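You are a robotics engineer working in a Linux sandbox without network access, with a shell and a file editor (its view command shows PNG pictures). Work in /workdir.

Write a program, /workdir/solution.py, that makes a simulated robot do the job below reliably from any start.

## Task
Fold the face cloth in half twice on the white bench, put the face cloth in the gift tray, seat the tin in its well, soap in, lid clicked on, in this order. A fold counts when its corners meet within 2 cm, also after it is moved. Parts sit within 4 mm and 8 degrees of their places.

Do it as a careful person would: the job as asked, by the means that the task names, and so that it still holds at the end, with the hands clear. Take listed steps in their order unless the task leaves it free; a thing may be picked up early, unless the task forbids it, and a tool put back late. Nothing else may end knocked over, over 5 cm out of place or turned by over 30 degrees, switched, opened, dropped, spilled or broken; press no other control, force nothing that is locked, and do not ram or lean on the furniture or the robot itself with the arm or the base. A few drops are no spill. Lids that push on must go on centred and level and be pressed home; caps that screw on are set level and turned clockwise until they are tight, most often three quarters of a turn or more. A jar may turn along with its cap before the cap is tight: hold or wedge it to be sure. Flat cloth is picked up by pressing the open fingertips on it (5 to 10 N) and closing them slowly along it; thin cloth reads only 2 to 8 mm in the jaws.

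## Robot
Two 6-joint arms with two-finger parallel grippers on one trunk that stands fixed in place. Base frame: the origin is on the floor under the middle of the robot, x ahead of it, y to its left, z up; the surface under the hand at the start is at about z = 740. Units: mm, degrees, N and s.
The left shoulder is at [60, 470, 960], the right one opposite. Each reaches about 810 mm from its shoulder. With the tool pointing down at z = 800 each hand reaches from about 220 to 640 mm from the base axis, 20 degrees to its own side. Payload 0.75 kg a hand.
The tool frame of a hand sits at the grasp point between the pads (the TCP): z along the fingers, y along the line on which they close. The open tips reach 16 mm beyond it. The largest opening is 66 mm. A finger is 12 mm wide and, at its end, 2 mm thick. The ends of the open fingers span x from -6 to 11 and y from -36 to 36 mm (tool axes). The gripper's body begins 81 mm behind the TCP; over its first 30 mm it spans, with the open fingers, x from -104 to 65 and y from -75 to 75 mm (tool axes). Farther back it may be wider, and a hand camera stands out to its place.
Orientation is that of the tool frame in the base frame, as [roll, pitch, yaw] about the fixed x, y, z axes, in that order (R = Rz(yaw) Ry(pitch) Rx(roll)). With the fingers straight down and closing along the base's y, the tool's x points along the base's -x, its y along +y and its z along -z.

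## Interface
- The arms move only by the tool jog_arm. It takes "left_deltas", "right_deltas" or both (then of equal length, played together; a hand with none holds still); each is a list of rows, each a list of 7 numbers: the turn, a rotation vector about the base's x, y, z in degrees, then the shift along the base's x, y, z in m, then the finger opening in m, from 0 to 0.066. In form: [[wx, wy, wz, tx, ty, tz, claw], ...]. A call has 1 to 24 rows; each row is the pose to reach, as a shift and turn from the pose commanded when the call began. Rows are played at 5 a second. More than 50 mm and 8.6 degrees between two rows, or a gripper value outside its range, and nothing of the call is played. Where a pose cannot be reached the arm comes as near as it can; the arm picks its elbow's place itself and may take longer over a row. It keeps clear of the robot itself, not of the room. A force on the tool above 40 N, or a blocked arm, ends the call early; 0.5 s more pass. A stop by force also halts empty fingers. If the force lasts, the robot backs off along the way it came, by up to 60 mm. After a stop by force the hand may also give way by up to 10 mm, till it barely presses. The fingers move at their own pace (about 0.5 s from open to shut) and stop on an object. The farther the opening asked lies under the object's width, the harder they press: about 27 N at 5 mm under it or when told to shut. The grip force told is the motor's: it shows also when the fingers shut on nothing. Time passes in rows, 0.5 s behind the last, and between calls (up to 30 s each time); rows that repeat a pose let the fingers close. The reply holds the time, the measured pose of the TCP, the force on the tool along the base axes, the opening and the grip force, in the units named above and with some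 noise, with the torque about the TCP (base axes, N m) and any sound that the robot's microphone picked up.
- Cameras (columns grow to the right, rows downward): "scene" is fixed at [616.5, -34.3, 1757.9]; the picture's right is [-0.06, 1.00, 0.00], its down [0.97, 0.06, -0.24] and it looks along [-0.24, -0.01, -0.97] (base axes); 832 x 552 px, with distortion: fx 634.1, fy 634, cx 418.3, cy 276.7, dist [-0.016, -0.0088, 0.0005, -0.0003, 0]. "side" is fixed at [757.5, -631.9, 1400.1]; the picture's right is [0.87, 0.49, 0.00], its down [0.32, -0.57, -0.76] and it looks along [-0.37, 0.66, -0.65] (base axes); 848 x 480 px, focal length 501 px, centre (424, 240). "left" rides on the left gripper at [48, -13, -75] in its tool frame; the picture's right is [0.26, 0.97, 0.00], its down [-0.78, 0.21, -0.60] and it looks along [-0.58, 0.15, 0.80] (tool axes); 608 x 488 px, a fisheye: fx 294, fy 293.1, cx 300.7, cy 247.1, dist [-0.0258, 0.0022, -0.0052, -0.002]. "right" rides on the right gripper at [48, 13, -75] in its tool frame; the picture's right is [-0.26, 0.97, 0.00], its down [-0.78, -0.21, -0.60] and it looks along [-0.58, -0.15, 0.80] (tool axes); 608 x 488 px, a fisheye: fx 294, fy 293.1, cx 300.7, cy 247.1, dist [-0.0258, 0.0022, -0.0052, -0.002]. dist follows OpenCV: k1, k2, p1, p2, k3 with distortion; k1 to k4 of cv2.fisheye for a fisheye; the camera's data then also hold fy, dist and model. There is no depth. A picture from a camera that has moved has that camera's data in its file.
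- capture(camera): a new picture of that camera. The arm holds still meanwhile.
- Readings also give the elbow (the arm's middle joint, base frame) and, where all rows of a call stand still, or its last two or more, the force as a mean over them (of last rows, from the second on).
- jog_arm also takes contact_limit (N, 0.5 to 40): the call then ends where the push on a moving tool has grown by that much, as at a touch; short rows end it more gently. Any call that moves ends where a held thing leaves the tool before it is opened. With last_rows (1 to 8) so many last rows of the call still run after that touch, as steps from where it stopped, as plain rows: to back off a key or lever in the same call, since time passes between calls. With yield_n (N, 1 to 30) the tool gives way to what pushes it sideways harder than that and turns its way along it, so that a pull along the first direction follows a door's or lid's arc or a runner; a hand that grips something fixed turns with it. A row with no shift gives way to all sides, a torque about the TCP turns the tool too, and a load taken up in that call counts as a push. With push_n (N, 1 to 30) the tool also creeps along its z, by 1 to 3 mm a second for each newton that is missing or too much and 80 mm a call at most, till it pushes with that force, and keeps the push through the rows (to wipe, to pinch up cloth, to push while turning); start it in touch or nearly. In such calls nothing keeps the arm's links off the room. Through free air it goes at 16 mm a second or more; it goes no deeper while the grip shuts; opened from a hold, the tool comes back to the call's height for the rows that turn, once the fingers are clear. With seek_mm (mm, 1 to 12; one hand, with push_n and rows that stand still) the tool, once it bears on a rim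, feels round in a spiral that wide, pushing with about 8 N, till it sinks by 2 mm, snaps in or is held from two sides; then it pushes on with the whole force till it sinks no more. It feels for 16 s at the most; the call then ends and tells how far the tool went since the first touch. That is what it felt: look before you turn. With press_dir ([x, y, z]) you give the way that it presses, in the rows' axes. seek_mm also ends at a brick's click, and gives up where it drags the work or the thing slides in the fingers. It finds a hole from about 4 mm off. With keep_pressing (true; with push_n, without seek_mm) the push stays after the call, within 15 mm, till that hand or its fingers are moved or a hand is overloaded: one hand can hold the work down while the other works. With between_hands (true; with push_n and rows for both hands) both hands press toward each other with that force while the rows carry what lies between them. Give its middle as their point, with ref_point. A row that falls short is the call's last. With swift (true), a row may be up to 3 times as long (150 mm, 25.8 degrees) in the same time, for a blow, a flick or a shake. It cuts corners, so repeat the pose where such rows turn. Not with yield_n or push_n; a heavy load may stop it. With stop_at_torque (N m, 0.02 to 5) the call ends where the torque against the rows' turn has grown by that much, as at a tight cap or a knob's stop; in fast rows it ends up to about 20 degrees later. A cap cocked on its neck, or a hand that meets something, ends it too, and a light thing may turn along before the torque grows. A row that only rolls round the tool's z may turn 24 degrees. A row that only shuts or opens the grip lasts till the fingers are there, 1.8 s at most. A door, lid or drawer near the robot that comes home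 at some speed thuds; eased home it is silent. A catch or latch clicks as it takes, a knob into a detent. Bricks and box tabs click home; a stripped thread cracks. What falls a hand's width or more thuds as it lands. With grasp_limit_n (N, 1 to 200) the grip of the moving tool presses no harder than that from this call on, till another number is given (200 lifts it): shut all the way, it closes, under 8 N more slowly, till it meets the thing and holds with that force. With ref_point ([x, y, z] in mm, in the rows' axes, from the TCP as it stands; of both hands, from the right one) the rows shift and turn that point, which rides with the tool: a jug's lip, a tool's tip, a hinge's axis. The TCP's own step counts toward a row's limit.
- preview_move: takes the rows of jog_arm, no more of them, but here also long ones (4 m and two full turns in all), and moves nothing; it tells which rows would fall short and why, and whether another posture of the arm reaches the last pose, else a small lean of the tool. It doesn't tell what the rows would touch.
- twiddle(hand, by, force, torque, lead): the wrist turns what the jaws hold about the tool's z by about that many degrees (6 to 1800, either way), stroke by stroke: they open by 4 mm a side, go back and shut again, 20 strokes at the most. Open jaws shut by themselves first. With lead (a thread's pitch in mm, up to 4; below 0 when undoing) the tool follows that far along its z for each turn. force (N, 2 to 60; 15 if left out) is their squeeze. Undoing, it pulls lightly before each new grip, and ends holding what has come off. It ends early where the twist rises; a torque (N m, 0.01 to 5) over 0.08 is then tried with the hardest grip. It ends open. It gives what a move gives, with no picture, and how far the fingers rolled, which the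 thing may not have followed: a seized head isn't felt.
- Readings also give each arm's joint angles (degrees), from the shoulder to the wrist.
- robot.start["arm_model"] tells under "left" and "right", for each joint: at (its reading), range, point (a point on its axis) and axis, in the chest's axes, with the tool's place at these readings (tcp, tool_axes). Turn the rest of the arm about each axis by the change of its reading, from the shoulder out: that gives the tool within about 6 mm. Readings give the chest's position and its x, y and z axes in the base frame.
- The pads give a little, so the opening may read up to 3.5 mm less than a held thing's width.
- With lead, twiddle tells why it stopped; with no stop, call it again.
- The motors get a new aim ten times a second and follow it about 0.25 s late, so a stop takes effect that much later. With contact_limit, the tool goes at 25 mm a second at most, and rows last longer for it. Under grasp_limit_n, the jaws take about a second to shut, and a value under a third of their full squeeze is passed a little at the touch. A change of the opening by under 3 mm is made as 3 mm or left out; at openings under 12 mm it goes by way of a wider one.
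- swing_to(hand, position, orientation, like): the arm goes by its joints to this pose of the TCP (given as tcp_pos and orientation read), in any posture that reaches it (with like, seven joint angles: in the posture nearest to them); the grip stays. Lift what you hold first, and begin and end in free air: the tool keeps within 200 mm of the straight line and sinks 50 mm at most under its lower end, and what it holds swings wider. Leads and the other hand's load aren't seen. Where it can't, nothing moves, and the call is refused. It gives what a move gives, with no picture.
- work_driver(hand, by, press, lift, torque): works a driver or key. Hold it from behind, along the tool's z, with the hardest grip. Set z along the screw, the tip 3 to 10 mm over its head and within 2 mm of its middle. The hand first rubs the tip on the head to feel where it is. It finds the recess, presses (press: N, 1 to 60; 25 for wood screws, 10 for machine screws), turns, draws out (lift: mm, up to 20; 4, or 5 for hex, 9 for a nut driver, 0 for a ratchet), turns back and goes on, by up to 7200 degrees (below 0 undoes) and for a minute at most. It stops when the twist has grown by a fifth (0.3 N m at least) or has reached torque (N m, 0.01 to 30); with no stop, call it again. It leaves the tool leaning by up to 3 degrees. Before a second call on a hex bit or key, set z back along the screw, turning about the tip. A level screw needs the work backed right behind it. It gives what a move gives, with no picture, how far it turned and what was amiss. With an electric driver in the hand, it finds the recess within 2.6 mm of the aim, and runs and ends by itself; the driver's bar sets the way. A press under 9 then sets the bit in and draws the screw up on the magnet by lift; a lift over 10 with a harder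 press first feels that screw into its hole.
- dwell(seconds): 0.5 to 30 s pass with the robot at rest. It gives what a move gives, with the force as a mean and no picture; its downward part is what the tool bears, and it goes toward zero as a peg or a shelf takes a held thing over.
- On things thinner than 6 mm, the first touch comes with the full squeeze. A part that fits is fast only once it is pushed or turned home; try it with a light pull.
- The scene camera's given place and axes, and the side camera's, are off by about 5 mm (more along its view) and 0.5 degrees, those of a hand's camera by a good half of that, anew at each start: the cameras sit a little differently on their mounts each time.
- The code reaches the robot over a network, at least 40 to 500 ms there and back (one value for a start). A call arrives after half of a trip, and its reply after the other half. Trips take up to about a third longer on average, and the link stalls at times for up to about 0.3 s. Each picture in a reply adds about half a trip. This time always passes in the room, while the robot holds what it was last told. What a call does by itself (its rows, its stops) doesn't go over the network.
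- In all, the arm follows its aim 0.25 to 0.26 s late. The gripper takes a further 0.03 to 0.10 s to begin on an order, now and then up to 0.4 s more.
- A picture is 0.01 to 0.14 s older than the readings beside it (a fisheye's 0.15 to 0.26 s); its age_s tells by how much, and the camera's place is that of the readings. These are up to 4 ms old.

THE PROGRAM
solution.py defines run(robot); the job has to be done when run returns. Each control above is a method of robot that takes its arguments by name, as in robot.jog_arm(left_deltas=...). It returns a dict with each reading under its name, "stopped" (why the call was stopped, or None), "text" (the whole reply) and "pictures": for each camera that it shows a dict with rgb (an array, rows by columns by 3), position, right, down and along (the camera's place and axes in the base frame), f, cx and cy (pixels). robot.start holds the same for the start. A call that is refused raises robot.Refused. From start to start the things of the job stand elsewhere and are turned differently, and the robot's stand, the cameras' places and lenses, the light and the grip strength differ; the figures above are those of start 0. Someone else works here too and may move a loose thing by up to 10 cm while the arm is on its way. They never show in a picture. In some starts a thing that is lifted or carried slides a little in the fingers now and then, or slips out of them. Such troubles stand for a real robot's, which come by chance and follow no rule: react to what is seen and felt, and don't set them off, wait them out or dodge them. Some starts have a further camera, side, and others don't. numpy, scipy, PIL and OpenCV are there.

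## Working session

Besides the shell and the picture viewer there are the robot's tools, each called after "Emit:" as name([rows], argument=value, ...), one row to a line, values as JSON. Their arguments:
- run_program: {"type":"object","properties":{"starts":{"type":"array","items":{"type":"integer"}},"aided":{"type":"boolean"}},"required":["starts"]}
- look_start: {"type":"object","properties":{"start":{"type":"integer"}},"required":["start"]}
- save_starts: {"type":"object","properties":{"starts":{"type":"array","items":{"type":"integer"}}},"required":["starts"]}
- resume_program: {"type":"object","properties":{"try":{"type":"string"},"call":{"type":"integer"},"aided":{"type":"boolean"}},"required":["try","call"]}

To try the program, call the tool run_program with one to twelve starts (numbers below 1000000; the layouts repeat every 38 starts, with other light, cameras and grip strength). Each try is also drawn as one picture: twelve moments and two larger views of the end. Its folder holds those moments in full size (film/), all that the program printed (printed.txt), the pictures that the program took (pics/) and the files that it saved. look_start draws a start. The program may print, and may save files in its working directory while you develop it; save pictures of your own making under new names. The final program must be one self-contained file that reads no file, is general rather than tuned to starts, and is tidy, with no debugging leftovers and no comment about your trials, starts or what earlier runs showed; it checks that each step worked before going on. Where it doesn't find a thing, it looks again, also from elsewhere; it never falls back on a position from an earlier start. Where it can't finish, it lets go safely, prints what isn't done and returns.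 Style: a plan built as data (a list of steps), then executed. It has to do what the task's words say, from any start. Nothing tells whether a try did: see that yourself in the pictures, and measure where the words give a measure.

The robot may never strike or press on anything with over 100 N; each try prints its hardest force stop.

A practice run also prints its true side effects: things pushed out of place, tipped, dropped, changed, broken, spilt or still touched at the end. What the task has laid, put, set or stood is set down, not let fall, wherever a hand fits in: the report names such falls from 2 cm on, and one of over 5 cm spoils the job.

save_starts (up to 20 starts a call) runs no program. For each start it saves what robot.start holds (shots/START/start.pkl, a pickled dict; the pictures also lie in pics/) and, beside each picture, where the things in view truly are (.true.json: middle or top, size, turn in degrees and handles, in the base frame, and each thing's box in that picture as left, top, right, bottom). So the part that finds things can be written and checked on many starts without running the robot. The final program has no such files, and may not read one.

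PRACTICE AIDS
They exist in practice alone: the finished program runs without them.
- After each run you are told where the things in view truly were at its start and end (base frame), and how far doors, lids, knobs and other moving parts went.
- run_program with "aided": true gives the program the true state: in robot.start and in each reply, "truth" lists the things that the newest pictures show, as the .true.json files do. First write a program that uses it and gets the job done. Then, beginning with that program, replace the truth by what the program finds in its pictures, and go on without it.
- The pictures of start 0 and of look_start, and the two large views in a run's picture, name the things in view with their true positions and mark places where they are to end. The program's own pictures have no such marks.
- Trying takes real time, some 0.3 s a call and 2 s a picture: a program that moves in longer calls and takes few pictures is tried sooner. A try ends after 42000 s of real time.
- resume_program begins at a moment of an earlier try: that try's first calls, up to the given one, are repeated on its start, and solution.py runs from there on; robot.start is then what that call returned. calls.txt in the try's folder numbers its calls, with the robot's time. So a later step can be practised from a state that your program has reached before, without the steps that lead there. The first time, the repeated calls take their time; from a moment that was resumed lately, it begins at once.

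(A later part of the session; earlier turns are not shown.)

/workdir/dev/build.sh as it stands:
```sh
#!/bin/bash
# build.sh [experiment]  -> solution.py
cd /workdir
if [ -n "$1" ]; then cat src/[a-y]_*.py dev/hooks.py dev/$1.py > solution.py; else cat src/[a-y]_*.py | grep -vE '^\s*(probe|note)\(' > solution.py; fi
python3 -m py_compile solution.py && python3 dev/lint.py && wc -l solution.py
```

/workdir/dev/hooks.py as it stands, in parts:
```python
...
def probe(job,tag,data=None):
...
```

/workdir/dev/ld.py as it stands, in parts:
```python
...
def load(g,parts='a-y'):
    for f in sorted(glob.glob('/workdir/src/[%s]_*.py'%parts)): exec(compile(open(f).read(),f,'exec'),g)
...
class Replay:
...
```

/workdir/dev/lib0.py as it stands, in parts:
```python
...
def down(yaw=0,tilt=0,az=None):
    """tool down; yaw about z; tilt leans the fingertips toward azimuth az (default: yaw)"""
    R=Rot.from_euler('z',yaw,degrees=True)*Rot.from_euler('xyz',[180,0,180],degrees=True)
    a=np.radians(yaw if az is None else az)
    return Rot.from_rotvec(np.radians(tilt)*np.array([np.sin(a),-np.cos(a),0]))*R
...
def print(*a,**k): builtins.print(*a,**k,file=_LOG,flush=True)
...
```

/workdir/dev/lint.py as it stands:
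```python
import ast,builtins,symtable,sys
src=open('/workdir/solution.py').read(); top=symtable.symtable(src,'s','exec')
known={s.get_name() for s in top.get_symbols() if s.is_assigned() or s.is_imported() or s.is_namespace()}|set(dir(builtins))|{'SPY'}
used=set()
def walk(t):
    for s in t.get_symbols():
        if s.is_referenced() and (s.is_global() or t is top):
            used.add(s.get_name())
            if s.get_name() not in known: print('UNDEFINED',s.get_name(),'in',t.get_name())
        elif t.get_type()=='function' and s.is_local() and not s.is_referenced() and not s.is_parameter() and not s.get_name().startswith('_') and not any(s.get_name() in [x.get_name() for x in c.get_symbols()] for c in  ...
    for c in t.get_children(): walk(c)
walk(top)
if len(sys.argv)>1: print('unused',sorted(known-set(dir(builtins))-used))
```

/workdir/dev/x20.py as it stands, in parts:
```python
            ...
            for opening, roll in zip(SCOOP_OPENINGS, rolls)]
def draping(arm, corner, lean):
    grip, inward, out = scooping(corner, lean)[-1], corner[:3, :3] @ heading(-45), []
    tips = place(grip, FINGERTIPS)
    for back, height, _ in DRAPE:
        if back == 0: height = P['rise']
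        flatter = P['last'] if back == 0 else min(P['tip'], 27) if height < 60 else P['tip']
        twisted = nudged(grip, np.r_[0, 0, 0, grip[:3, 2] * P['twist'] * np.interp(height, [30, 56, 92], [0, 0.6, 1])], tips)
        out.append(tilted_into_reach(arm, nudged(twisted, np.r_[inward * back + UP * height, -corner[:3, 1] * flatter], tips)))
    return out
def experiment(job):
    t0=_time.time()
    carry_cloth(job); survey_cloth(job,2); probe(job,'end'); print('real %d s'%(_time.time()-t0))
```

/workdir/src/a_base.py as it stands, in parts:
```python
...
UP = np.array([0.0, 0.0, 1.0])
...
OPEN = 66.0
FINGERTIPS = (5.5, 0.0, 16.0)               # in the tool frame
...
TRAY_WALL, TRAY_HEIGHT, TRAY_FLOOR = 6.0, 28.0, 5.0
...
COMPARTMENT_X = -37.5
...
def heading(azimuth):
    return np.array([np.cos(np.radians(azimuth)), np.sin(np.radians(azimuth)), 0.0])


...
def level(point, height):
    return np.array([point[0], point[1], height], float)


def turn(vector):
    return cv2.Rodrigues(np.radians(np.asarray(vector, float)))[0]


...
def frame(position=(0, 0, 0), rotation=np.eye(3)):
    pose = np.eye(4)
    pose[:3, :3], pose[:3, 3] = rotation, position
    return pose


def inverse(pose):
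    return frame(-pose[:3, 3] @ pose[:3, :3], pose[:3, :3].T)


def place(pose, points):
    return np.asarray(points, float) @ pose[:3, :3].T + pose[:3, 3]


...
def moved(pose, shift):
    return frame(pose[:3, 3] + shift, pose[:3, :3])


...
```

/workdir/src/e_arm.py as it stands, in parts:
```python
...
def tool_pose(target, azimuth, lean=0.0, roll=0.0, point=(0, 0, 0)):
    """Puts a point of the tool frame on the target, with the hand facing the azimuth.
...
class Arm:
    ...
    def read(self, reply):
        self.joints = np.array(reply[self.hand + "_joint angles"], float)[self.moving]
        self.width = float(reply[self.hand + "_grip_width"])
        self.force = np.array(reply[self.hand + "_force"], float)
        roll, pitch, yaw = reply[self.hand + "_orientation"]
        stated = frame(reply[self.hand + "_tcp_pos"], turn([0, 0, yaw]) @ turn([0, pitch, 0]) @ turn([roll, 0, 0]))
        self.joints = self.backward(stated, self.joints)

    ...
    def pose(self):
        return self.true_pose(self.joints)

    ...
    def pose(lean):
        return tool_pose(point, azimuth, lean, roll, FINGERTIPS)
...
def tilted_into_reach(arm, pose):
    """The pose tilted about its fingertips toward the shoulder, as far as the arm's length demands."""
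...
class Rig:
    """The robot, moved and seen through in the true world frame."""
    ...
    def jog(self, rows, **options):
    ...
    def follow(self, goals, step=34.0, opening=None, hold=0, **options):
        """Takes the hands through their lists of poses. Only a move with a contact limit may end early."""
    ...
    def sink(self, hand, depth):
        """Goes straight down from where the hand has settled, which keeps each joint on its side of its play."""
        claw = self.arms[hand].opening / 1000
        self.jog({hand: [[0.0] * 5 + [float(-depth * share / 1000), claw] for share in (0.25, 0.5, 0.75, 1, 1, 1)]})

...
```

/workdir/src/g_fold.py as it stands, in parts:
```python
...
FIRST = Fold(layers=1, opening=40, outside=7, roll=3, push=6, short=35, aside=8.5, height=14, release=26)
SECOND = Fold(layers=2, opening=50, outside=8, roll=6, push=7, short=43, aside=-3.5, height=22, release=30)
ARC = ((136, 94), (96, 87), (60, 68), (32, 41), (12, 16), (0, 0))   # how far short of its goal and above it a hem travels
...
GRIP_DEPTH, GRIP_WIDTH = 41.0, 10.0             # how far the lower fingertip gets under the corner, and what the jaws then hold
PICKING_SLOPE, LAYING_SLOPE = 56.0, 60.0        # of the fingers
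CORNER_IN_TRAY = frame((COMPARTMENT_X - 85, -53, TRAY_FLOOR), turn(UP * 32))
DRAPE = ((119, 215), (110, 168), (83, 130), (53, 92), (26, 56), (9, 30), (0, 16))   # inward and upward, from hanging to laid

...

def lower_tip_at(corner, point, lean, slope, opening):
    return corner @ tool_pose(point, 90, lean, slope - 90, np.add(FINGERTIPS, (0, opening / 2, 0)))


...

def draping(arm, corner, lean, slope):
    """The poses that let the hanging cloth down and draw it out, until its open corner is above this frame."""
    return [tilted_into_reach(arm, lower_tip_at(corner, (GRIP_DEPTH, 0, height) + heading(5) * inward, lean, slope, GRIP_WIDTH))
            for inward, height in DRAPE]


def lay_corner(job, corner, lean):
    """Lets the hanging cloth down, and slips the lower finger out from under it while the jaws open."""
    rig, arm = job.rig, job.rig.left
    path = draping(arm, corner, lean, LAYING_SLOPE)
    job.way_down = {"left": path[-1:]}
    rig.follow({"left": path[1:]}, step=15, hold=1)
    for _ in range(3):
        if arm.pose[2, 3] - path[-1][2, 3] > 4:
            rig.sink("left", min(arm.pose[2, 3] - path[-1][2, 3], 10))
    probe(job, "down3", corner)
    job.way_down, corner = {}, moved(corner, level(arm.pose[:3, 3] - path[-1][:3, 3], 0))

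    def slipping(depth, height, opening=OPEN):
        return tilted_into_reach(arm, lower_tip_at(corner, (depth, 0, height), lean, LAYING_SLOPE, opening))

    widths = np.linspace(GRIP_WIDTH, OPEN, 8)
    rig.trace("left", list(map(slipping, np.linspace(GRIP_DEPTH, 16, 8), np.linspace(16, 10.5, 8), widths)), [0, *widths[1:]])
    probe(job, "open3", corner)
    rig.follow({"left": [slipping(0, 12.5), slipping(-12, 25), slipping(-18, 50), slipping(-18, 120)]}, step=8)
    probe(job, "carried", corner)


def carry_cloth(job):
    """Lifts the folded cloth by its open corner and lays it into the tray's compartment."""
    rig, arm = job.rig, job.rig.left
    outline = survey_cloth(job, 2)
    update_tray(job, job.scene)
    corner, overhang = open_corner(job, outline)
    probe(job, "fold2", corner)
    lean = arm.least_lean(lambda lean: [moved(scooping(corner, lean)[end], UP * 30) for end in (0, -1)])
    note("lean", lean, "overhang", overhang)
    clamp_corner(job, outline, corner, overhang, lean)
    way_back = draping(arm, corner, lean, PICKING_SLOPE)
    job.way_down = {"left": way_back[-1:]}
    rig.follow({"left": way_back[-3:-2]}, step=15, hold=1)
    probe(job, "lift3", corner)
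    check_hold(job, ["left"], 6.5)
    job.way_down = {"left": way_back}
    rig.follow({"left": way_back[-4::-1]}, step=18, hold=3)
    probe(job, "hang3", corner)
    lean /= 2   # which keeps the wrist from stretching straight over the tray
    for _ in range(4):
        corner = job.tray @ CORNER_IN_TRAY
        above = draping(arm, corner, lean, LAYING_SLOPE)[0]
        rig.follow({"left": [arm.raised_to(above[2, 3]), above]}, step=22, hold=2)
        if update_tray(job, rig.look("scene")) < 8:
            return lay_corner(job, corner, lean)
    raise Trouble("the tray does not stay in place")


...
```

View /workdir/dev/img/a.png

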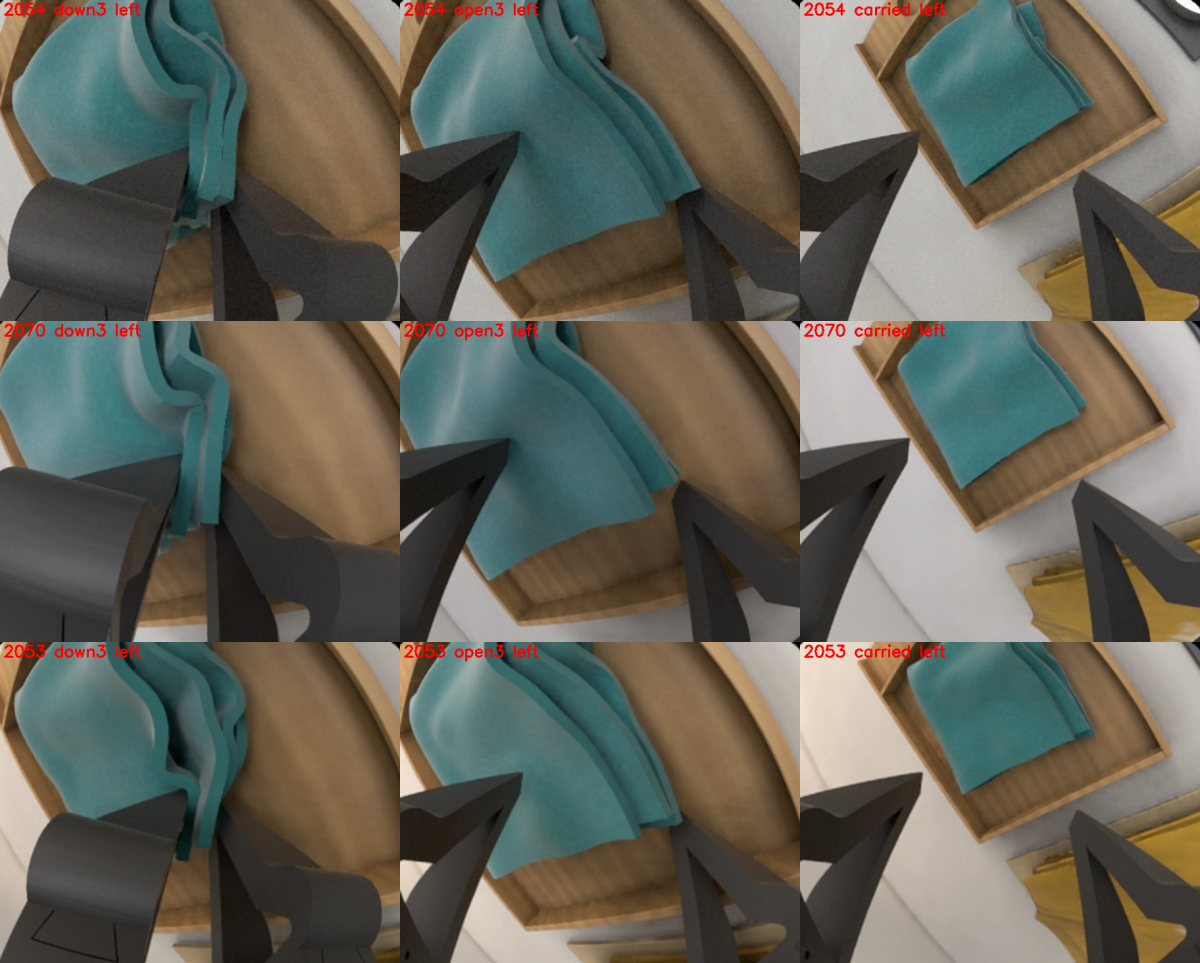

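```bash
cd /workdir; cat > dev/t94.py <<'EOF'
from ld import *
load(globals())
I=lambda a:' '.join('%3d'%round(x) for x in np.ravel(a))
for r in sys.argv[1:]:
  for run in sorted(glob.glob('runs/%s_*'%r)):
    R=Replay(run[5:]); pr=R.d['extra']['probe']
    d=[p for p in pr if p[0]=='down3'][0]; c=[p for p in pr if p[0]=='carried'][0]; K=d[5]
    rig=Rig(R); arm=rig.left; arm.offsets,arm.shift,arm.mount=R.d['cal']['left']
    n0=max(i for i in range(d[1]) if R.log[i][0]=='jog_arm' and len(R.log[i][1].get('left_deltas',[]))>10); out=[]
    for e in R.log[n0:c[1]]:
        if e[0]!='jog_arm': continue
        arm.read(e[2]); lo=place(inverse(K)@arm.pose,(3.5,arm.width/2,16))
        out.append('n%d dz%4.0f lo %s Fz%3.0f'%(len(e[1]['left_deltas']),e[1]['left_deltas'][-1][5]*1000,I(lo),arm.force[2]))
    print(run[-4:],' | '.join(out[:-1]))
EOF
python3 dev/t94.py 046 045; python3 dev/t68.py 044 | awk -F'|' '{print $6}' | awk '{printf "%s ",$1}'; echo;  python3 dev/t68.py 045 h | awk -F'|' '{print $1":"$6}' | awk '{printf "%s%s ",$1,$2}'
```

```text
2052 n22 dz-216 lo  41  -3  24 Fz  3 | n6 dz  -8 lo  40  -2  16 Fz  4 | n8 dz  15 lo  10  -6   3 Fz -5
2053 n23 dz-218 lo  41  -3  24 Fz  3 | n6 dz  -7 lo  40  -2  18 Fz  3 | n8 dz  13 lo   6  -6   5 Fz -5
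2054 n22 dz-215 lo  40  -3  22 Fz  4 | n6 dz  -5 lo  39  -4  17 Fz  5 | n8 dz  14 lo  10 -10   4 Fz -5
2059 n22 dz-221 lo  39  -4  22 Fz  3 | n6 dz  -6 lo  39  -5  16 Fz  4 | n8 dz  15 lo   8  -9   4 Fz -5
2060 n23 dz-215 lo  41  -1  23 Fz  2 | n6 dz  -7 lo  41  -1  17 Fz  4 | n8 dz  14 lo   8  -6   4 Fz -4
2069 n22 dz-221 lo  40  -1  25 Fz  4 | n6 dz  -9 lo  39  -1  17 Fz  8 | n8 dz  12 lo   8  -4   4 Fz -3
2070 n22 dz-211 lo  41  -2  24 Fz  4 | n6 dz  -7 lo  39  -2  15 Fz  6 | n8 dz  16 lo   9  -5   3 Fz -4
2072 n21 dz-209 lo  41  -1  27 Fz  4 | n6 dz -10 lo  41  -1  18 Fz  4 | n8 dz  12 lo   8  -3   3 Fz -5
2073 n22 dz-212 lo  43  -4  21 Fz  4 | n6 dz  -5 lo  42  -3  18 Fz  6 | n8 dz  13 lo  15  -8   3 Fz -2
2081 n22 dz-214 lo  44  -3  27 Fz  4 | n6 dz -10 lo  42  -2  16 Fz  4 | n8 dz  14 lo  12  -7   4 Fz -5
2087 n22 dz-213 lo  41  -1  21 Fz  2 | n6 dz  -4 lo  41  -1  18 Fz  3 | n8 dz  13 lo  10  -7   4 Fz -3
2089 n21 dz-216 lo  41  -3  26 Fz  2 | n6 dz  -9 lo  40  -3  17 Fz  4 | n8 dz  14 lo  10  -7   4 Fz -4
2035 n22 dz-207 lo  42  -3  28 Fz  2 | n6 dz -10 lo  42  -4  17 Fz  3 | n8 dz  17 lo  17  -7   3 Fz -4
2036 n22 dz-205 lo  43  -4  28 Fz  2 | n6 dz -10 lo  42  -3  22 Fz  4 | n6 dz  -6 lo  42  -2  18 Fz  3 | n8 dz  15 lo  19 -10   3 Fz -1
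2037 n21 dz-217 lo  47  -4  28 Fz  2 | n6 dz -10 lo  47  -4  19 Fz  4 | n8 dz  15 lo  26 -10   4 Fz -2
2038 n22 dz-213 lo  46  -4  26 Fz  2 | n6 dz  -9 lo  45  -5  17 Fz  5 | n8 dz  20 lo  21  -7   4 Fz -2
2040 n21 dz-211 lo  43  -3  26 Fz  3 | n6 dz -10 lo  43  -3  19 Fz  2 | n8 dz  15 lo  21 -10   2 Fz -1
2042 n21 dz-213 lo  44  -8  22 Fz  3 | n6 dz  -5 lo  44  -7  17 Fz  3 | n8 dz  16 lo  19 -11   3 Fz -5
2044 n22 dz-208 lo  43   1  33 Fz  3 | n6 dz -10 lo  43   0  20 Fz  5 | n8 dz  14 lo  17  -5   5 Fz -1
2045 n21 dz-210 lo  42  -5  26 Fz  3 | n6 dz -10 lo  42  -4  19 Fz  4 | n8 dz  14 lo  18 -10   2 Fz -2
2046 n21 dz-212 lo  44  -2  30 Fz  2 | n6 dz -10 lo  44  -3  21 Fz  2 | n6 dz  -4 lo  43  -4  14 Fz  3 | n8 dz  20 lo  16  -8   3 Fz -2
2047 n22 dz-209 lo  45   2  28 Fz  2 | n6 dz -10 lo  45   3  22 Fz  3 | n6 dz  -6 lo  45   1  15 Fz  3 | n8 dz  19 lo  19  -3   4 Fz -4
2048 n22 dz-206 lo  46  -6  32 Fz  2 | n6 dz -10 lo  45  -4  23 Fz  3 | n6 dz  -6 lo  45  -4  18 Fz  3 | n8 dz  16 lo  21  -9   5 Fz -1
2050 n22 dz-209 lo  43  -2  28 Fz  2 | n6 dz -10 lo  42  -3  18 Fz  2 | n8 dz  16 lo  18  -7   3 Fz -4
dx 10 6 17 17 15 29 19 13 26 14 10 33 14 19 1 13 4 8 8 19 3 9 6 9 11 12 7 20 3 7 11 2 7 14 -4 11 
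['h']:dx 0:11 0:-9 0:0 0:16 0:18 0:-8 0:6 0:-2 0:8 0:11 0:10 0:13 18:7 18:7 18:10 18:6 18:14 18:16 18:14 18:20 18:12 18:8 18:17 18:27 -18:0 -18:3 -18:7 -18:4 -18:-8 -18:9 -18:2 -18:6 -18:7 -18:0 -18:10 -18:6 
```

```bash
cd /workdir; python3 dev/t68.py 045 h | grep '\.0|' | cut -d'|' -f1,2,5,6,7,8,10; cat dev/t70.py; python3 dev/t70.py 046
```

```text
  0|2035.0| -1   6  -4   0  -5  -5| 11   4   5|  2  -1  -2|  3 -12| 12  18
  0|2038.0| -4   9  -6  -1  -3   0| 16   2   4| -2   4  -1|  6 -14| 10  16
  0|2044.0| -4  23 -10  14  -4   0|  6  -1   3|-11 -11  -6|  5 -17| 24  19
  0|2047.0|  2   6  -1   1  -6 -10| 11   6   7|  1   1   0|  7 -15| 18  21
  0|2050.0| -1   1  -4  -7  -2  -8| 13   4   1|  0   0   0|  2 -15|  9  15
 18|2037.0|  4  13  -1   6  -5  -6| 10   6  10|  4   5   1| 12 -26| 22  24
 18|2040.0|  4   8  -2   4  -5  -8| 14   4  11|  1   5   2| 11 -22| 18  20
 18|2046.0| -4  -1  -8  -6  -6  -8| 12   8   8|  4   2   0| 11 -25| 10  12
-18|2036.0| -9  11 -15   5  -7  -1|  3  -9  -3| -9  -6  -1| -6   1| 16  23
-18|2042.0| -5   1  -9  -2  -6 -10|  9   3   4|  6   6   0| 10  -8| 11  18
-18|2045.0| -5  10 -11   3  -5  -5|  6  -1   1| -7  -5  -2| -2 -11| 15  14
-18|2048.0| -4   2  -9  -3  -6  -7| 10   2   3|-12  -9  -1|  5  -4|  9  14
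from ld import *
load(globals())
I=lambda a:' '.join('%3d'%round(x) for x in np.ravel(a))
rows=[];X=[]
for rn in sys.argv[1].split(','):
  for run in sorted(glob.glob('runs/%s_*'%rn),key=lambda r:int(r.split('start')[1])):
    d=pickle.load(open(run+'/log.pkl','rb')); pr=d['extra'].get('probe',[]); g={}
    for p in pr: g.setdefault(p[0],p)
    if 'fold2' not in g: continue
    K=g['fold2'][5]; Ki=inverse(K); c=place(Ki,g['fold2'][2]); f1=place(Ki,g['fold1'][2]); l2=g['lift2']; dn=g['down2']; cd=place(Ki,dn[2]); tip=place(Ki,dn[3]['right'])
    l=place(Ki,l2[2]); lt=place(Ki,l2[3]['right'])
    naim=sum(p[0]=='aim2' for p in pr); aim=[p for p in pr if p[0]=='aim2'][-1]
    r=(c-c[2])[[3,0,1],:2]; X.append(r.ravel())
    rows.append((round(r[0,0]),rn,run.split('start')[1].rjust(3),I(r),'f1 c0-c3',I((f1[0]-f1[3])[:2]),'c1-c2',I((f1[1]-f1[2])[:2]),'w2 %.1f'%dn[4]['right'],'tip-c3',I(tip-cd[3]),'est-c3',I((place(Ki,aim[5][0])-cd[3])[:2]),'c2-tip',I(cd[2]-tip),'c2end-tip',I((c[2]-tip)[:2]),'z',I(c[[1,2],2]),naim))
for r in sorted(rows): print(*r[1:])
X=np.array(X); print(X.mean(0).round(1),X.std(0).round(1)); np.save('/tmp/folds.npy',X)
046 2053 -10  -7 -13 -10  -5 -13 f1 c0-c3  -4  -5 c1-c2  -3  -6 w2 6.3 tip-c3  88 -24  17 est-c3   2  -1 c2-tip -29  61  34 c2end-tip -78  31 z  15  22 2
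046 2069 -10   5 -17   6 -13  -3 f1 c0-c3  -6   1 c1-c2 -13   4 w2 6.3 tip-c3  82 -26  17 est-c3  -3   0 c2-tip -24  56  18 c2end-tip -71  21 z  14  25 2
046 2089 -10   1 -16  -4  -8  -8 f1 c0-c3  -6  -7 c1-c2 -10  -6 w2 6.0 tip-c3  87 -27  15 est-c3  -3  -5 c2-tip -18  62  29 c2end-tip -77  26 z  15  23 2
046 2059  -9  -2 -14  -7  -7 -10 f1 c0-c3  -5  -9 c1-c2  -7  -7 w2 6.3 tip-c3  90 -27  17 est-c3  -2  -5 c2-tip -25  71  21 c2end-tip -81  29 z  15  22 2
046 2073  -9   7 -12   1  -9  -9 f1 c0-c3  -2  -7 c1-c2  -5  -2 w2 6.0 tip-c3  83 -24  16 est-c3   0   0 c2-tip -33  60   7 c2end-tip -74  17 z  14  23 2
046 2081  -9  -5 -10  -9  -7 -10 f1 c0-c3  -1  -4 c1-c2  -3  -5 w2 6.0 tip-c3  85 -21  16 est-c3   0   2 c2-tip -35  54  34 c2end-tip -76  26 z  14  22 2
046 2052  -4 -10 -10  -6  -9 -12 f1 c0-c3  -7   2 c1-c2  -3  -1 w2 6.0 tip-c3  82 -19  16 est-c3  -5   7 c2-tip -36  57  34 c2end-tip -78  29 z  14  22 2
046 2054  -4   3 -11  -4  -3  -5 f1 c0-c3  -7  -7 c1-c2  -8  -6 w2 5.9 tip-c3  87 -16  17 est-c3  -2  -2 c2-tip -27  64  22 c2end-tip -83  14 z  15  22 2
046 2060  -4 -26 -10 -17  -7 -15 f1 c0-c3  -7   9 c1-c2   0  -4 w2 6.2 tip-c3  79 -10  18 est-c3  -6  10 c2-tip -34  56  36 c2end-tip -75  36 z  15  21 2
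046 2072  -4  -4 -12 -10  -9  -5 f1 c0-c3  -9 -10 c1-c2 -15  -6 w2 6.0 tip-c3  87 -14  16 est-c3  -4   3 c2-tip -38  56  28 c2end-tip -83  18 z  15  23 2
046 2087  -4  -6  -9  -5  -5  -9 f1 c0-c3  -6   0 c1-c2  -5  -3 w2 6.0 tip-c3  80 -20  19 est-c3  -3   0 c2-tip -31  52  34 c2end-tip -75  24 z  15  22 2
046 2070  -1   6  -7   0  -2  -5 f1 c0-c3  -8  -9 c1-c2 -11  -8 w2 5.8 tip-c3  85 -18  18 est-c3  -5  -5 c2-tip -26  53  33 c2end-tip -84  11 z  14  22 2
[ -6.6  -3.2 -11.6  -5.3  -7.   -8.7] [3.2 8.7 2.8 5.8 2.8 3.6]
```

```bash
cd /workdir; python3 - <<'EOF'
s=open('src/g_fold.py').read()
s=s.replace("PICKING_SLOPE, LAYING_SLOPE = 56.0, 60.0        # of the fingers\n","SLOPE = 56.0                                    # of the fingers, from the scoop on\n")
s=s.replace("frame((COMPARTMENT_X - 85, -53, TRAY_FLOOR), turn(UP * 32))","frame((COMPARTMENT_X - 88, -49, TRAY_FLOOR), turn(UP * 27))")
s=s.replace("(9, 30), (0, 16))   # inward","(9, 32), (0, 20))   # inward")
s=s.replace("def lower_tip_at(corner, point, lean, slope, opening):\n    return corner @ tool_pose(point, 90, lean, slope - 90, np.add(FINGERTIPS, (0, opening / 2, 0)))",
"def lower_tip_at(arm, corner, point, lean, opening):\n    return tilted_into_reach(arm, corner @ tool_pose(point, 90, lean, SLOPE - 90, np.add(FINGERTIPS, (0, opening / 2, 0))))")
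a=s.index('def draping'); b=s.index('def carry_cloth')
s=s[:a]+'''def draping(arm, corner, lean):
    """The poses that let the hanging cloth down and draw it out, until its open corner is above this frame."""
    return [lower_tip_at(arm, corner, (GRIP_DEPTH, 0, height) + heading(12) * inward, lean, GRIP_WIDTH) for inward, height in DRAPE]


def lay_corner(job, corner, lean):
    """Lets the hanging cloth down. The jaws open and leave slowly, so that the lowest layer unfolds along with the lower finger."""
    rig, arm = job.rig, job.rig.left
    path = draping(arm, corner, lean)
    job.way_down = {"left": path[-1:]}
    rig.follow({"left": path[1:]}, step=15, hold=1)
    for _ in range(3):
        if arm.pose[2, 3] - path[-1][2, 3] > 2.5:
            rig.sink("left", min(arm.pose[2, 3] - path[-1][2, 3], 10))
    probe(job, "down3", corner)
    job.way_down, corner = {}, moved(corner, level(arm.pose[:3, 3] - path[-1][:3, 3], 0))
    rig.jog({"left": [[0.0] * 6 + [min(opening, OPEN) / 1000] for opening in np.linspace(13, 86, 24).tolist()]})
    probe(job, "open3", corner)
    way_out = [lower_tip_at(arm, corner, (inward, 0, height), lean, OPEN) for inward, height in ((0, 9), (-12, 22), (-18, 50), (-18, 120))]
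    rig.follow({"left": way_out[:2]}, step=3)
    rig.follow({"left": way_out[2:]}, step=15)
    probe(job, "carried", corner)


'''+s[b:]
s=s.replace("draping(arm, corner, lean, PICKING_SLOPE)","draping(arm, corner, lean)").replace("draping(arm, corner, lean, LAYING_SLOPE)","draping(arm, corner, lean)")
s=s.replace("push=7, short=43, aside=-3.5,","push=7, short=41, aside=-4.5,")
open('src/g_fold.py','w').write(s)
EOF
dev/build.sh && python3 dev/m11.py; echo; dev/build.sh x23
```

```text
1685 solution.py
0:425,22  1:425,-42 [(62, 'left', 0, 1, -38, 13, [491.0, 254.0, 769.0])] 2:425,50  3:425,22  4:426,50  5:474,50  6:430,6  7:436,-18  8:436,14 [(62, 'left', 0, 1, -37, 12, [529.0, 270.0, 780.0])] 9:425,50  10:432,6  11:426,10  12:425,50  13:425,50  14:474,86  15:425,50 [(62, 'left', 0, 1, -38, 13, [523.0, 291.0, 776.0])] 16:426,22  17:425,-38 [(62, 'left', 0, 1, -38, 13, [494.0, 254.0, 770.0])] 18:488,50  19:426,-2  20:425,34 [(62, 'left', 0, 1, -39, 13, [514.0, 273.0, 780.0])] 21:425,50  22:434,50  23:430,14  24:428,30  25:425,6  26:425,50  27:425,10  28:436,50  29:428,-6  30:425,50  31:425,50  32:436,50  33:425,50  34:425,10  35:478,34  36:434,14  37:440,-58  
1795 solution.py
```

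Emit:
run_program(starts=[2090,2091,2092,2097,2098,2107,2108,2110,2111,2119,2125,2127], aided=true)

```text
start 2090: the program ran to its end; ended at 164 s after 84 calls; force stops 0; side effects: none; picture: runs/047_start2090/film.png
truly, at the start (base frame, mm): face cloth middle [528.0, -172.0, 743.0], its own corners [[333.0, -66.0, 743.0], [420.0, -355.0, 743.0], [712.0, -274.0, 743.0], [626.0, 15.0, 743.0]], 100% lying open; white bench top [680.0, 190.0, 740.0], turned -90.0 degrees; gift tray top [572.0, 247.0, 745.0], turned -95.0 degrees; gift tray middle [569.0, 210.0, 754.0], turned -95.0 degrees; soap tin middle [330.0, 313.0, 760.0], turned -129.0 degrees; round soap middle [366.0, 205.0, 758.0], turned 90.0 degrees; soap tin lid middle [318.0, 130.0, 752.0], turned -172.0 degrees; tin board middle [366.0, 205.0, 743.0], turned -90.0 degrees
truly, at the end (base frame, mm): face cloth middle [568.0, 265.0, 761.0], its own corners [[509.0, 340.0, 750.0], [509.0, 342.0, 755.0], [519.0, 343.0, 765.0], [512.0, 328.0, 748.0]], 26% lying open; white bench top [680.0, 190.0, 740.0], turned -90.0 degrees; gift tray top [565.0, 265.0, 745.0], turned -94.0 degrees; gift tray middle [562.0, 227.0, 754.0], turned -94.0 degrees; soap tin middle [330.0, 313.0, 760.0], turned -129.0 degrees; round soap middle [366.0, 205.0, 758.0], turned 90.0 degrees; soap tin lid middle [318.0, 130.0, 752.0], turned -172.0 degrees; folded yellow t-shirt middle [504.0, 556.0, 775.0], turned -89.0 degrees; folded yellow t-shirt middle [521.0, 561.0, 755.0], turned -91.0 degrees; shirt board middle [510.0, 560.0, 743.0], turned -90.0 degrees; tin board middle [366.0, 205.0, 743.0], turned -90.0 degrees
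f12 c16

start 2091: the program ran to its end; ended at 144 s after 83 calls; force stops 0; side effects: none; picture: runs/047_start2091/film.png
truly, at the start (base frame, mm): face cloth middle [504.0, -229.0, 743.0], its own corners [[309.0, -124.0, 743.0], [396.0, -413.0, 743.0], [689.0, -330.0, 743.0], [601.0, -41.0, 743.0]], 100% lying open; white bench top [630.0, 140.0, 740.0], turned -90.0 degrees; gift tray top [532.0, 207.0, 745.0], turned -90.0 degrees; gift tray middle [532.0, 169.0, 754.0], turned -90.0 degrees; soap tin middle [289.0, 269.0, 760.0], turned 101.0 degrees; round soap middle [316.0, 155.0, 758.0], turned 90.0 degrees; soap tin lid middle [293.0, 33.0, 752.0], turned 10.0 degrees; tin board middle [316.0, 155.0, 743.0], turned -90.0 degrees; folded yellow t-shirt middle [454.0, 506.0, 775.0], turned -89.0 degrees; folded yellow t-shirt middle [471.0, 511.0, 755.0], turned -91.0 degrees; shirt board middle [460.0, 510.0, 743.0], turned -90.0 degrees
truly, at the end (base frame, mm): face cloth middle [528.0, 219.0, 760.0], its own corners [[478.0, 295.0, 751.0], [466.0, 296.0, 752.0], [477.0, 304.0, 766.0], [480.0, 283.0, 748.0]], 28% lying open; white bench top [630.0, 140.0, 740.0], turned -90.0 degrees; gift tray top [526.0, 221.0, 745.0], turned -89.0 degrees; gift tray middle [526.0, 183.0, 754.0], turned -89.0 degrees; soap tin middle [289.0, 269.0, 760.0], turned 101.0 degrees; round soap middle [316.0, 155.0, 758.0], turned 90.0 degrees; soap tin lid middle [293.0, 33.0, 752.0], turned 10.0 degrees; folded yellow t-shirt middle [454.0, 506.0, 775.0], turned -89.0 degrees; folded yellow t-shirt middle [471.0, 511.0, 755.0], turned -91.0 degrees; shirt board middle [460.0, 510.0, 743.0], turned -90.0 degrees; tin board middle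 [316.0, 155.0, 743.0], turned -90.0 degrees
f12 c21

start 2092: the program ran to its end; ended at 177 s after 87 calls; force stops 0; side effects: none; picture: runs/047_start2092/film.png
truly, at the start (base frame, mm): face cloth middle [535.0, -55.0, 743.0], its own corners [[354.0, 73.0, 743.0], [406.0, -224.0, 743.0], [706.0, -178.0, 743.0], [654.0, 119.0, 743.0]], 100% lying open; white bench top [680.0, 290.0, 740.0], turned -90.0 degrees; gift tray top [560.0, 337.0, 745.0], turned -95.0 degrees; gift tray middle [557.0, 300.0, 754.0], turned -95.0 degrees; soap tin middle [366.0, 395.0, 760.0], turned 90.0 degrees; round soap middle [366.0, 305.0, 758.0], turned 90.0 degrees; soap tin lid middle [340.0, 192.0, 752.0], turned 126.0 degrees; tin board middle [366.0, 305.0, 743.0], turned -90.0 degrees; folded yellow t-shirt middle [503.0, 656.0, 775.0], turned -89.0 degrees; folded yellow t-shirt middle [520.0, 661.0, 755.0], turned -91.0 degrees; shirt board middle [510.0, 660.0, 743.0], turned -90.0 degrees
truly, at the end (base frame, mm): face cloth middle [558.0, 356.0, 761.0], its own corners [[500.0, 437.0, 751.0], [499.0, 434.0, 759.0], [507.0, 435.0, 768.0], [510.0, 429.0, 748.0]], 25% lying open; white bench top [680.0, 290.0, 740.0], turned -90.0 degrees; gift tray top [554.0, 353.0, 745.0], turned -94.0 degrees; gift tray middle [551.0, 315.0, 754.0], turned -94.0 degrees; soap tin middle [366.0, 395.0, 760.0], turned 90.0 degrees; round soap middle [366.0, 305.0, 758.0], turned 90.0 degrees; soap tin lid middle [340.0, 192.0, 752.0], turned 126.0 degrees; tin board middle [366.0, 305.0, 743.0], turned -90.0 degrees; folded yellow t-shirt middle [503.0, 656.0, 775.0], turned -89.0 degrees; folded yellow t-shirt middle [520.0, 661.0, 755.0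], turned -91.0 degrees; shirt board middle [510.0, 660.0, 743.0], turned -90.0 degrees
f10 c12

start 2097: the program ran to its end; ended at 164 s after 87 calls; force stops 0; side effects: none; picture: runs/047_start2097/film.png
truly, at the start (base frame, mm): face cloth middle [561.0, -174.0, 743.0], its own corners [[403.0, -19.0, 743.0], [406.0, -321.0, 743.0], [710.0, -323.0, 743.0], [706.0, -21.0, 743.0]], 100% lying open; white bench top [680.0, 190.0, 740.0], turned -90.0 degrees; gift tray top [570.0, 228.0, 745.0], turned -99.0 degrees; gift tray middle [564.0, 191.0, 754.0], turned -99.0 degrees; soap tin middle [363.0, 273.0, 760.0], turned 89.0 degrees; round soap middle [361.0, 183.0, 758.0], turned 89.0 degrees; soap tin lid middle [316.0, 55.0, 750.0], turned -169.0 degrees; tin board middle [361.0, 183.0, 743.0], turned -91.0 degrees; folded yellow t-shirt middle [504.0, 556.0, 775.0], turned -89.0 degrees; folded yellow t-shirt middle [521.0, 561.0, 755.0], turned -91.0 degrees; shirt board middle [510.0, 560.0, 743.0], turned -90.0 degrees
truly, at the end (base frame, mm): face cloth middle [562.0, 234.0, 760.0], its own corners [[524.0, 321.0, 760.0], [518.0, 322.0, 764.0], [530.0, 323.0, 777.0], [534.0, 298.0, 747.0]], 26% lying open; white bench top [680.0, 190.0, 740.0], turned -90.0 degrees; gift tray top [567.0, 240.0, 745.0], turned -99.0 degrees; gift tray middle [561.0, 203.0, 754.0], turned -99.0 degrees; soap tin middle [363.0, 273.0, 760.0], turned 89.0 degrees; round soap middle [361.0, 183.0, 758.0], turned 89.0 degrees; soap tin lid middle [316.0, 55.0, 750.0], turned -169.0 degrees; folded yellow t-shirt middle [504.0, 556.0, 775.0], turned -89.0 degrees; folded yellow t-shirt middle [521.0, 561.0, 755.0], turned -91.0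 degrees; shirt board middle [510.0, 560.0, 743.0], turned -90.0 degrees; tin board middle [361.0, 183.0, 743.0], turned -91.0 degrees
f13 c28

start 2098: the program ran to its end; ended at 160 s after 82 calls; force stops 0; side effects: none; picture: runs/047_start2098/film.png
truly, at the start (base frame, mm): face cloth middle [515.0, -216.0, 743.0], its own corners [[352.0, -65.0, 743.0], [365.0, -367.0, 743.0], [668.0, -361.0, 743.0], [656.0, -59.0, 743.0]], 100% lying open; white bench top [680.0, 190.0, 740.0], turned -90.0 degrees; gift tray top [564.0, 229.0, 745.0], turned -83.0 degrees; gift tray middle [569.0, 191.0, 754.0], turned -83.0 degrees; soap tin middle [286.0, 289.0, 756.0], turned -81.0 degrees; round soap middle [351.0, 195.0, 758.0], turned 90.0 degrees; soap tin lid middle [317.0, 109.0, 752.0], turned -119.0 degrees; tin board middle [351.0, 195.0, 743.0], turned -90.0 degrees; folded yellow t-shirt middle [504.0, 556.0, 775.0], turned -89.0 degrees; folded yellow t-shirt middle [521.0, 561.0, 755.0], turned -91.0 degrees; shirt board middle [510.0, 560.0, 743.0], turned -90.0 degrees
truly, at the end (base frame, mm): face cloth middle [554.0, 248.0, 760.0], its own corners [[487.0, 313.0, 752.0], [482.0, 315.0, 756.0], [494.0, 318.0, 767.0], [493.0, 306.0, 748.0]], 26% lying open; white bench top [680.0, 190.0, 740.0], turned -90.0 degrees; gift tray top [552.0, 248.0, 745.0], turned -82.0 degrees; gift tray middle [557.0, 211.0, 754.0], turned -82.0 degrees; soap tin middle [286.0, 289.0, 756.0], turned -81.0 degrees; round soap middle [351.0, 195.0, 758.0], turned 90.0 degrees; soap tin lid middle [317.0, 109.0, 752.0], turned -119.0 degrees; folded yellow t-shirt middle [504.0, 556.0, 775.0], turned -89.0 degrees; folded yellow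 t-shirt middle [521.0, 561.0, 755.0], turned -91.0 degrees; shirt board middle [510.0, 560.0, 743.0], turned -90.0 degrees; tin board middle [351.0, 195.0, 743.0], turned -90.0 degrees
f13 c14

start 2107: the program ran to its end; ended at 184 s after 88 calls; force stops 0; side effects: none; picture: runs/047_start2107/film.png
truly, at the start (base frame, mm): face cloth middle [486.0, -248.0, 743.0], its own corners [[281.0, -165.0, 743.0], [399.0, -442.0, 743.0], [681.0, -328.0, 743.0], [562.0, -51.0, 743.0]], 100% lying open; white bench top [630.0, 140.0, 740.0], turned -90.0 degrees; gift tray top [530.0, 193.0, 745.0], turned -90.0 degrees; gift tray middle [530.0, 156.0, 754.0], turned -90.0 degrees; soap tin middle [291.0, 289.0, 760.0], turned -168.0 degrees; round soap middle [316.0, 155.0, 758.0], turned 90.0 degrees; soap tin lid middle [300.0, 79.0, 752.0], turned -33.0 degrees; tin board middle [316.0, 155.0, 743.0], turned -90.0 degrees; folded yellow t-shirt middle [454.0, 506.0, 775.0], turned -89.0 degrees; folded yellow t-shirt middle [471.0, 511.0, 755.0], turned -91.0 degrees; shirt board middle [460.0, 510.0, 743.0], turned -90.0 degrees
truly, at the end (base frame, mm): face cloth middle [514.0, 206.0, 761.0], its own corners [[463.0, 286.0, 752.0], [460.0, 279.0, 761.0], [470.0, 288.0, 766.0], [466.0, 279.0, 748.0]], 26% lying open; white bench top [630.0, 140.0, 740.0], turned -90.0 degrees; gift tray top [519.0, 212.0, 745.0], turned -89.0 degrees; gift tray middle [520.0, 174.0, 754.0], turned -89.0 degrees; soap tin middle [291.0, 289.0, 760.0], turned -168.0 degrees; round soap middle [316.0, 155.0, 758.0], turned 90.0 degrees; soap tin lid middle [300.0, 79.0, 752.0], turned -33.0 degrees; folded yellow t-shirt middle [454.0,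 506.0, 775.0], turned -89.0 degrees; folded yellow t-shirt middle [471.0, 511.0, 755.0], turned -91.0 degrees; shirt board middle [460.0, 510.0, 743.0], turned -90.0 degrees; tin board middle [316.0, 155.0, 743.0], turned -90.0 degrees
f10 c13

start 2108: the program ran to its end; ended at 157 s after 83 calls; force stops 0; side effects: none; picture: runs/047_start2108/film.png
truly, at the start (base frame, mm): face cloth middle [524.0, -122.0, 743.0], its own corners [[344.0, 7.0, 743.0], [394.0, -291.0, 743.0], [694.0, -246.0, 743.0], [644.0, 51.0, 743.0]], 100% lying open; white bench top [730.0, 290.0, 740.0], turned -90.0 degrees; gift tray top [631.0, 326.0, 745.0], turned -85.0 degrees; gift tray middle [634.0, 289.0, 754.0], turned -85.0 degrees; soap tin middle [392.0, 443.0, 760.0], turned 78.0 degrees; round soap middle [410.0, 316.0, 758.0], turned 91.0 degrees; soap tin lid middle [388.0, 181.0, 751.0], turned 86.0 degrees; tin board middle [410.0, 316.0, 743.0], turned -89.0 degrees
truly, at the end (base frame, mm): face cloth middle [617.0, 345.0, 761.0], its own corners [[553.0, 418.0, 753.0], [548.0, 411.0, 758.0], [557.0, 416.0, 768.0], [559.0, 413.0, 748.0]], 26% lying open; white bench top [730.0, 290.0, 740.0], turned -90.0 degrees; gift tray top [619.0, 344.0, 745.0], turned -84.0 degrees; gift tray middle [623.0, 307.0, 754.0], turned -84.0 degrees; soap tin middle [392.0, 443.0, 760.0], turned 78.0 degrees; round soap middle [410.0, 316.0, 758.0], turned 91.0 degrees; soap tin lid middle [388.0, 181.0, 751.0], turned 86.0 degrees; tin board middle [410.0, 316.0, 743.0], turned -89.0 degrees; folded yellow t-shirt middle [554.0, 656.0, 775.0], turned -89.0 degrees; folded yellow t-shirt middle [571.0, 661.0, 755.0], turned -91.0 degrees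; shirt board middle [560.0, 660.0, 743.0], turned -90.0 degrees
f13 c11

start 2110: the program ran to its end; ended at 159 s after 95 calls; force stops 0; side effects: none; picture: runs/047_start2110/film.png
truly, at the start (base frame, mm): face cloth middle [559.0, -143.0, 743.0], its own corners [[406.0, 17.0, 743.0], [400.0, -285.0, 743.0], [703.0, -296.0, 743.0], [709.0, 5.0, 743.0]], 100% lying open; white bench top [680.0, 190.0, 740.0], turned -90.0 degrees; gift tray top [574.0, 228.0, 745.0], turned -74.0 degrees; gift tray middle [584.0, 192.0, 754.0], turned -74.0 degrees; soap tin middle [312.0, 326.0, 759.0], turned -169.0 degrees; round soap middle [355.0, 215.0, 758.0], turned 87.0 degrees; soap tin lid middle [351.0, 126.0, 752.0], turned 87.0 degrees; tin board middle [355.0, 215.0, 743.0], turned -93.0 degrees
truly, at the end (base frame, mm): face cloth middle [565.0, 249.0, 760.0], its own corners [[480.0, 303.0, 751.0], [482.0, 303.0, 760.0], [491.0, 305.0, 768.0], [491.0, 298.0, 748.0]], 26% lying open; white bench top [680.0, 190.0, 740.0], turned -90.0 degrees; gift tray top [559.0, 242.0, 745.0], turned -73.0 degrees; gift tray middle [570.0, 206.0, 754.0], turned -73.0 degrees; soap tin middle [312.0, 326.0, 759.0], turned -169.0 degrees; round soap middle [355.0, 215.0, 758.0], turned 87.0 degrees; soap tin lid middle [351.0, 126.0, 752.0], turned 87.0 degrees; folded yellow t-shirt middle [504.0, 556.0, 775.0], turned -89.0 degrees; folded yellow t-shirt middle [521.0, 561.0, 755.0], turned -91.0 degrees; shirt board middle [510.0, 560.0, 743.0], turned -90.0 degrees; tin board middle [355.0, 215.0, 743.0], turned -93.0 degrees
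f15 c12

start 2111: the program ran to its end; ended at 177 s after 92 calls; force stops 0; side effects: none; picture: runs/047_start2111/film.png
truly, at the start (base frame, mm): face cloth middle [504.0, -21.0, 743.0], its own corners [[371.0, 157.0, 743.0], [328.0, -142.0, 743.0], [628.0, -191.0, 743.0], [671.0, 108.0, 743.0]], 100% lying open; white bench top [680.0, 340.0, 740.0], turned -90.0 degrees; gift tray top [582.0, 378.0, 745.0], turned -105.0 degrees; gift tray middle [573.0, 342.0, 754.0], turned -105.0 degrees; soap tin middle [313.0, 427.0, 759.0], turned -143.0 degrees; round soap middle [361.0, 349.0, 758.0], turned 91.0 degrees; soap tin lid middle [306.0, 267.0, 751.0], turned -110.0 degrees; tin board middle [361.0, 349.0, 743.0], turned -89.0 degrees; folded yellow t-shirt middle [503.0, 706.0, 775.0], turned -89.0 degrees; folded yellow t-shirt middle [520.0, 711.0, 755.0], turned -91.0 degrees; shirt board middle [510.0, 710.0, 743.0], turned -90.0 degrees
truly, at the end (base frame, mm): face cloth middle [584.0, 381.0, 759.0], its own corners [[536.0, 473.0, 762.0], [541.0, 468.0, 768.0], [544.0, 466.0, 776.0], [559.0, 451.0, 747.0]], 27% lying open; white bench top [680.0, 340.0, 740.0], turned -90.0 degrees; gift tray top [582.0, 384.0, 745.0], turned -105.0 degrees; gift tray middle [572.0, 347.0, 754.0], turned -105.0 degrees; soap tin middle [313.0, 427.0, 759.0], turned -143.0 degrees; round soap middle [361.0, 349.0, 758.0], turned 91.0 degrees; soap tin lid middle [306.0, 267.0, 751.0], turned -110.0 degrees; tin board middle [361.0, 349.0, 743.0], turned -89.0 degrees; folded yellow t-shirt middle [503.0, 706.0, 775.0], turned -89.0 degrees; folded yellow t-shirt middle [520.0, 711.0, 755.0], turned -91.0 degrees; shirt board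 middle [510.0, 710.0, 743.0], turned -90.0 degrees
f12 c31

start 2119: the program ran to its end; ended at 191 s after 97 calls; force stops 0; side effects: none; picture: runs/047_start2119/film.png
truly, at the start (base frame, mm): face cloth middle [501.0, -223.0, 743.0], its own corners [[307.0, -116.0, 743.0], [391.0, -406.0, 743.0], [685.0, -326.0, 743.0], [600.0, -37.0, 743.0]], 100% lying open; white bench top [680.0, 190.0, 740.0], turned -90.0 degrees; gift tray top [571.0, 241.0, 745.0], turned -98.0 degrees; gift tray middle [566.0, 204.0, 754.0], turned -98.0 degrees; soap tin middle [301.0, 266.0, 758.0], turned -138.0 degrees; round soap middle [350.0, 175.0, 758.0], turned 86.0 degrees; soap tin lid middle [344.0, 85.0, 752.0], turned 86.0 degrees; tin board middle [350.0, 175.0, 743.0], turned -94.0 degrees; folded yellow t-shirt middle [504.0, 556.0, 775.0], turned -89.0 degrees; folded yellow t-shirt middle [521.0, 561.0, 755.0], turned -91.0 degrees
truly, at the end (base frame, mm): face cloth middle [571.0, 240.0, 761.0], its own corners [[521.0, 319.0, 758.0], [521.0, 318.0, 768.0], [532.0, 320.0, 774.0], [528.0, 312.0, 748.0]], 26% lying open; white bench top [680.0, 190.0, 740.0], turned -90.0 degrees; gift tray top [567.0, 252.0, 745.0], turned -98.0 degrees; gift tray middle [562.0, 215.0, 754.0], turned -98.0 degrees; soap tin middle [301.0, 266.0, 758.0], turned -138.0 degrees; round soap middle [350.0, 175.0, 758.0], turned 86.0 degrees; soap tin lid middle [344.0, 85.0, 752.0], turned 86.0 degrees; folded yellow t-shirt middle [504.0, 556.0, 775.0], turned -89.0 degrees; folded yellow t-shirt middle [521.0, 561.0, 755.0], turned -91.0 degrees; shirt board middle [510.0, 560.0, 743.0], turned -90.0 degrees; tin board middle [350.0,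 175.0, 743.0], turned -94.0 degrees
f8 c11

start 2125: the program ran to its end; ended at 160 s after 90 calls; force stops 0; side effects: none; picture: runs/047_start2125/film.png
truly, at the start (base frame, mm): face cloth middle [539.0, -171.0, 743.0], its own corners [[342.0, -70.0, 743.0], [435.0, -357.0, 743.0], [726.0, -268.0, 743.0], [632.0, 19.0, 743.0]], 100% lying open; white bench top [730.0, 240.0, 740.0], turned -90.0 degrees; gift tray top [606.0, 284.0, 745.0], turned -92.0 degrees; gift tray middle [605.0, 247.0, 754.0], turned -92.0 degrees; soap tin middle [355.0, 372.0, 757.0], turned -97.0 degrees; round soap middle [416.0, 255.0, 758.0], turned 90.0 degrees; soap tin lid middle [380.0, 107.0, 750.0], turned -105.0 degrees; tin board middle [416.0, 255.0, 743.0], turned -90.0 degrees; folded yellow t-shirt middle [554.0, 606.0, 775.0], turned -89.0 degrees; folded yellow t-shirt middle [571.0, 611.0, 755.0], turned -91.0 degrees; shirt board middle [560.0, 610.0, 743.0], turned -90.0 degrees
truly, at the end (base frame, mm): face cloth middle [596.0, 289.0, 760.0], its own corners [[544.0, 374.0, 760.0], [542.0, 368.0, 768.0], [551.0, 367.0, 774.0], [556.0, 354.0, 747.0]], 26% lying open; white bench top [730.0, 240.0, 740.0], turned -90.0 degrees; gift tray top [598.0, 299.0, 745.0], turned -91.0 degrees; gift tray middle [598.0, 261.0, 754.0], turned -91.0 degrees; soap tin middle [355.0, 372.0, 757.0], turned -97.0 degrees; round soap middle [416.0, 255.0, 758.0], turned 90.0 degrees; soap tin lid middle [380.0, 107.0, 750.0], turned -105.0 degrees; folded yellow t-shirt middle [554.0, 606.0, 775.0], turned -89.0 degrees; folded yellow t-shirt middle [571.0, 611.0, 755.0], turned -91.0 degrees; tin board middle [416.0, 255.0, 743.0],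 turned -90.0 degrees; shirt board middle [560.0, 610.0, 743.0], turned -90.0 degrees
f14 c23

start 2127: the program ran to its end; ended at 165 s after 90 calls; force stops 0; side effects: none; picture: runs/047_start2127/film.png
truly, at the start (base frame, mm): face cloth middle [532.0, -252.0, 743.0], its own corners [[369.0, -102.0, 743.0], [382.0, -403.0, 743.0], [686.0, -396.0, 743.0], [672.0, -95.0, 743.0]], 100% lying open; white bench top [680.0, 140.0, 740.0], turned -90.0 degrees; gift tray top [575.0, 181.0, 745.0], turned -97.0 degrees; gift tray middle [571.0, 144.0, 754.0], turned -97.0 degrees; soap tin middle [346.0, 227.0, 760.0], turned 19.0 degrees; round soap middle [366.0, 155.0, 758.0], turned 90.0 degrees; soap tin lid middle [333.0, 16.0, 750.0], turned 111.0 degrees; tin board middle [366.0, 155.0, 743.0], turned -90.0 degrees
truly, at the end (base frame, mm): face cloth middle [569.0, 189.0, 761.0], its own corners [[522.0, 274.0, 753.0], [519.0, 271.0, 759.0], [533.0, 275.0, 768.0], [524.0, 266.0, 748.0]], 25% lying open; white bench top [680.0, 140.0, 740.0], turned -90.0 degrees; gift tray top [570.0, 195.0, 745.0], turned -96.0 degrees; gift tray middle [566.0, 157.0, 754.0], turned -96.0 degrees; soap tin middle [346.0, 227.0, 760.0], turned 19.0 degrees; round soap middle [366.0, 155.0, 758.0], turned 90.0 degrees; soap tin lid middle [333.0, 16.0, 750.0], turned 111.0 degrees; folded yellow t-shirt middle [504.0, 506.0, 775.0], turned -89.0 degrees; folded yellow t-shirt middle [521.0, 511.0, 755.0], turned -91.0 degrees; shirt board middle [510.0, 510.0, 743.0], turned -90.0 degrees; tin board middle [366.0, 155.0, 743.0], turned -90.0 degrees
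f13 c14
```

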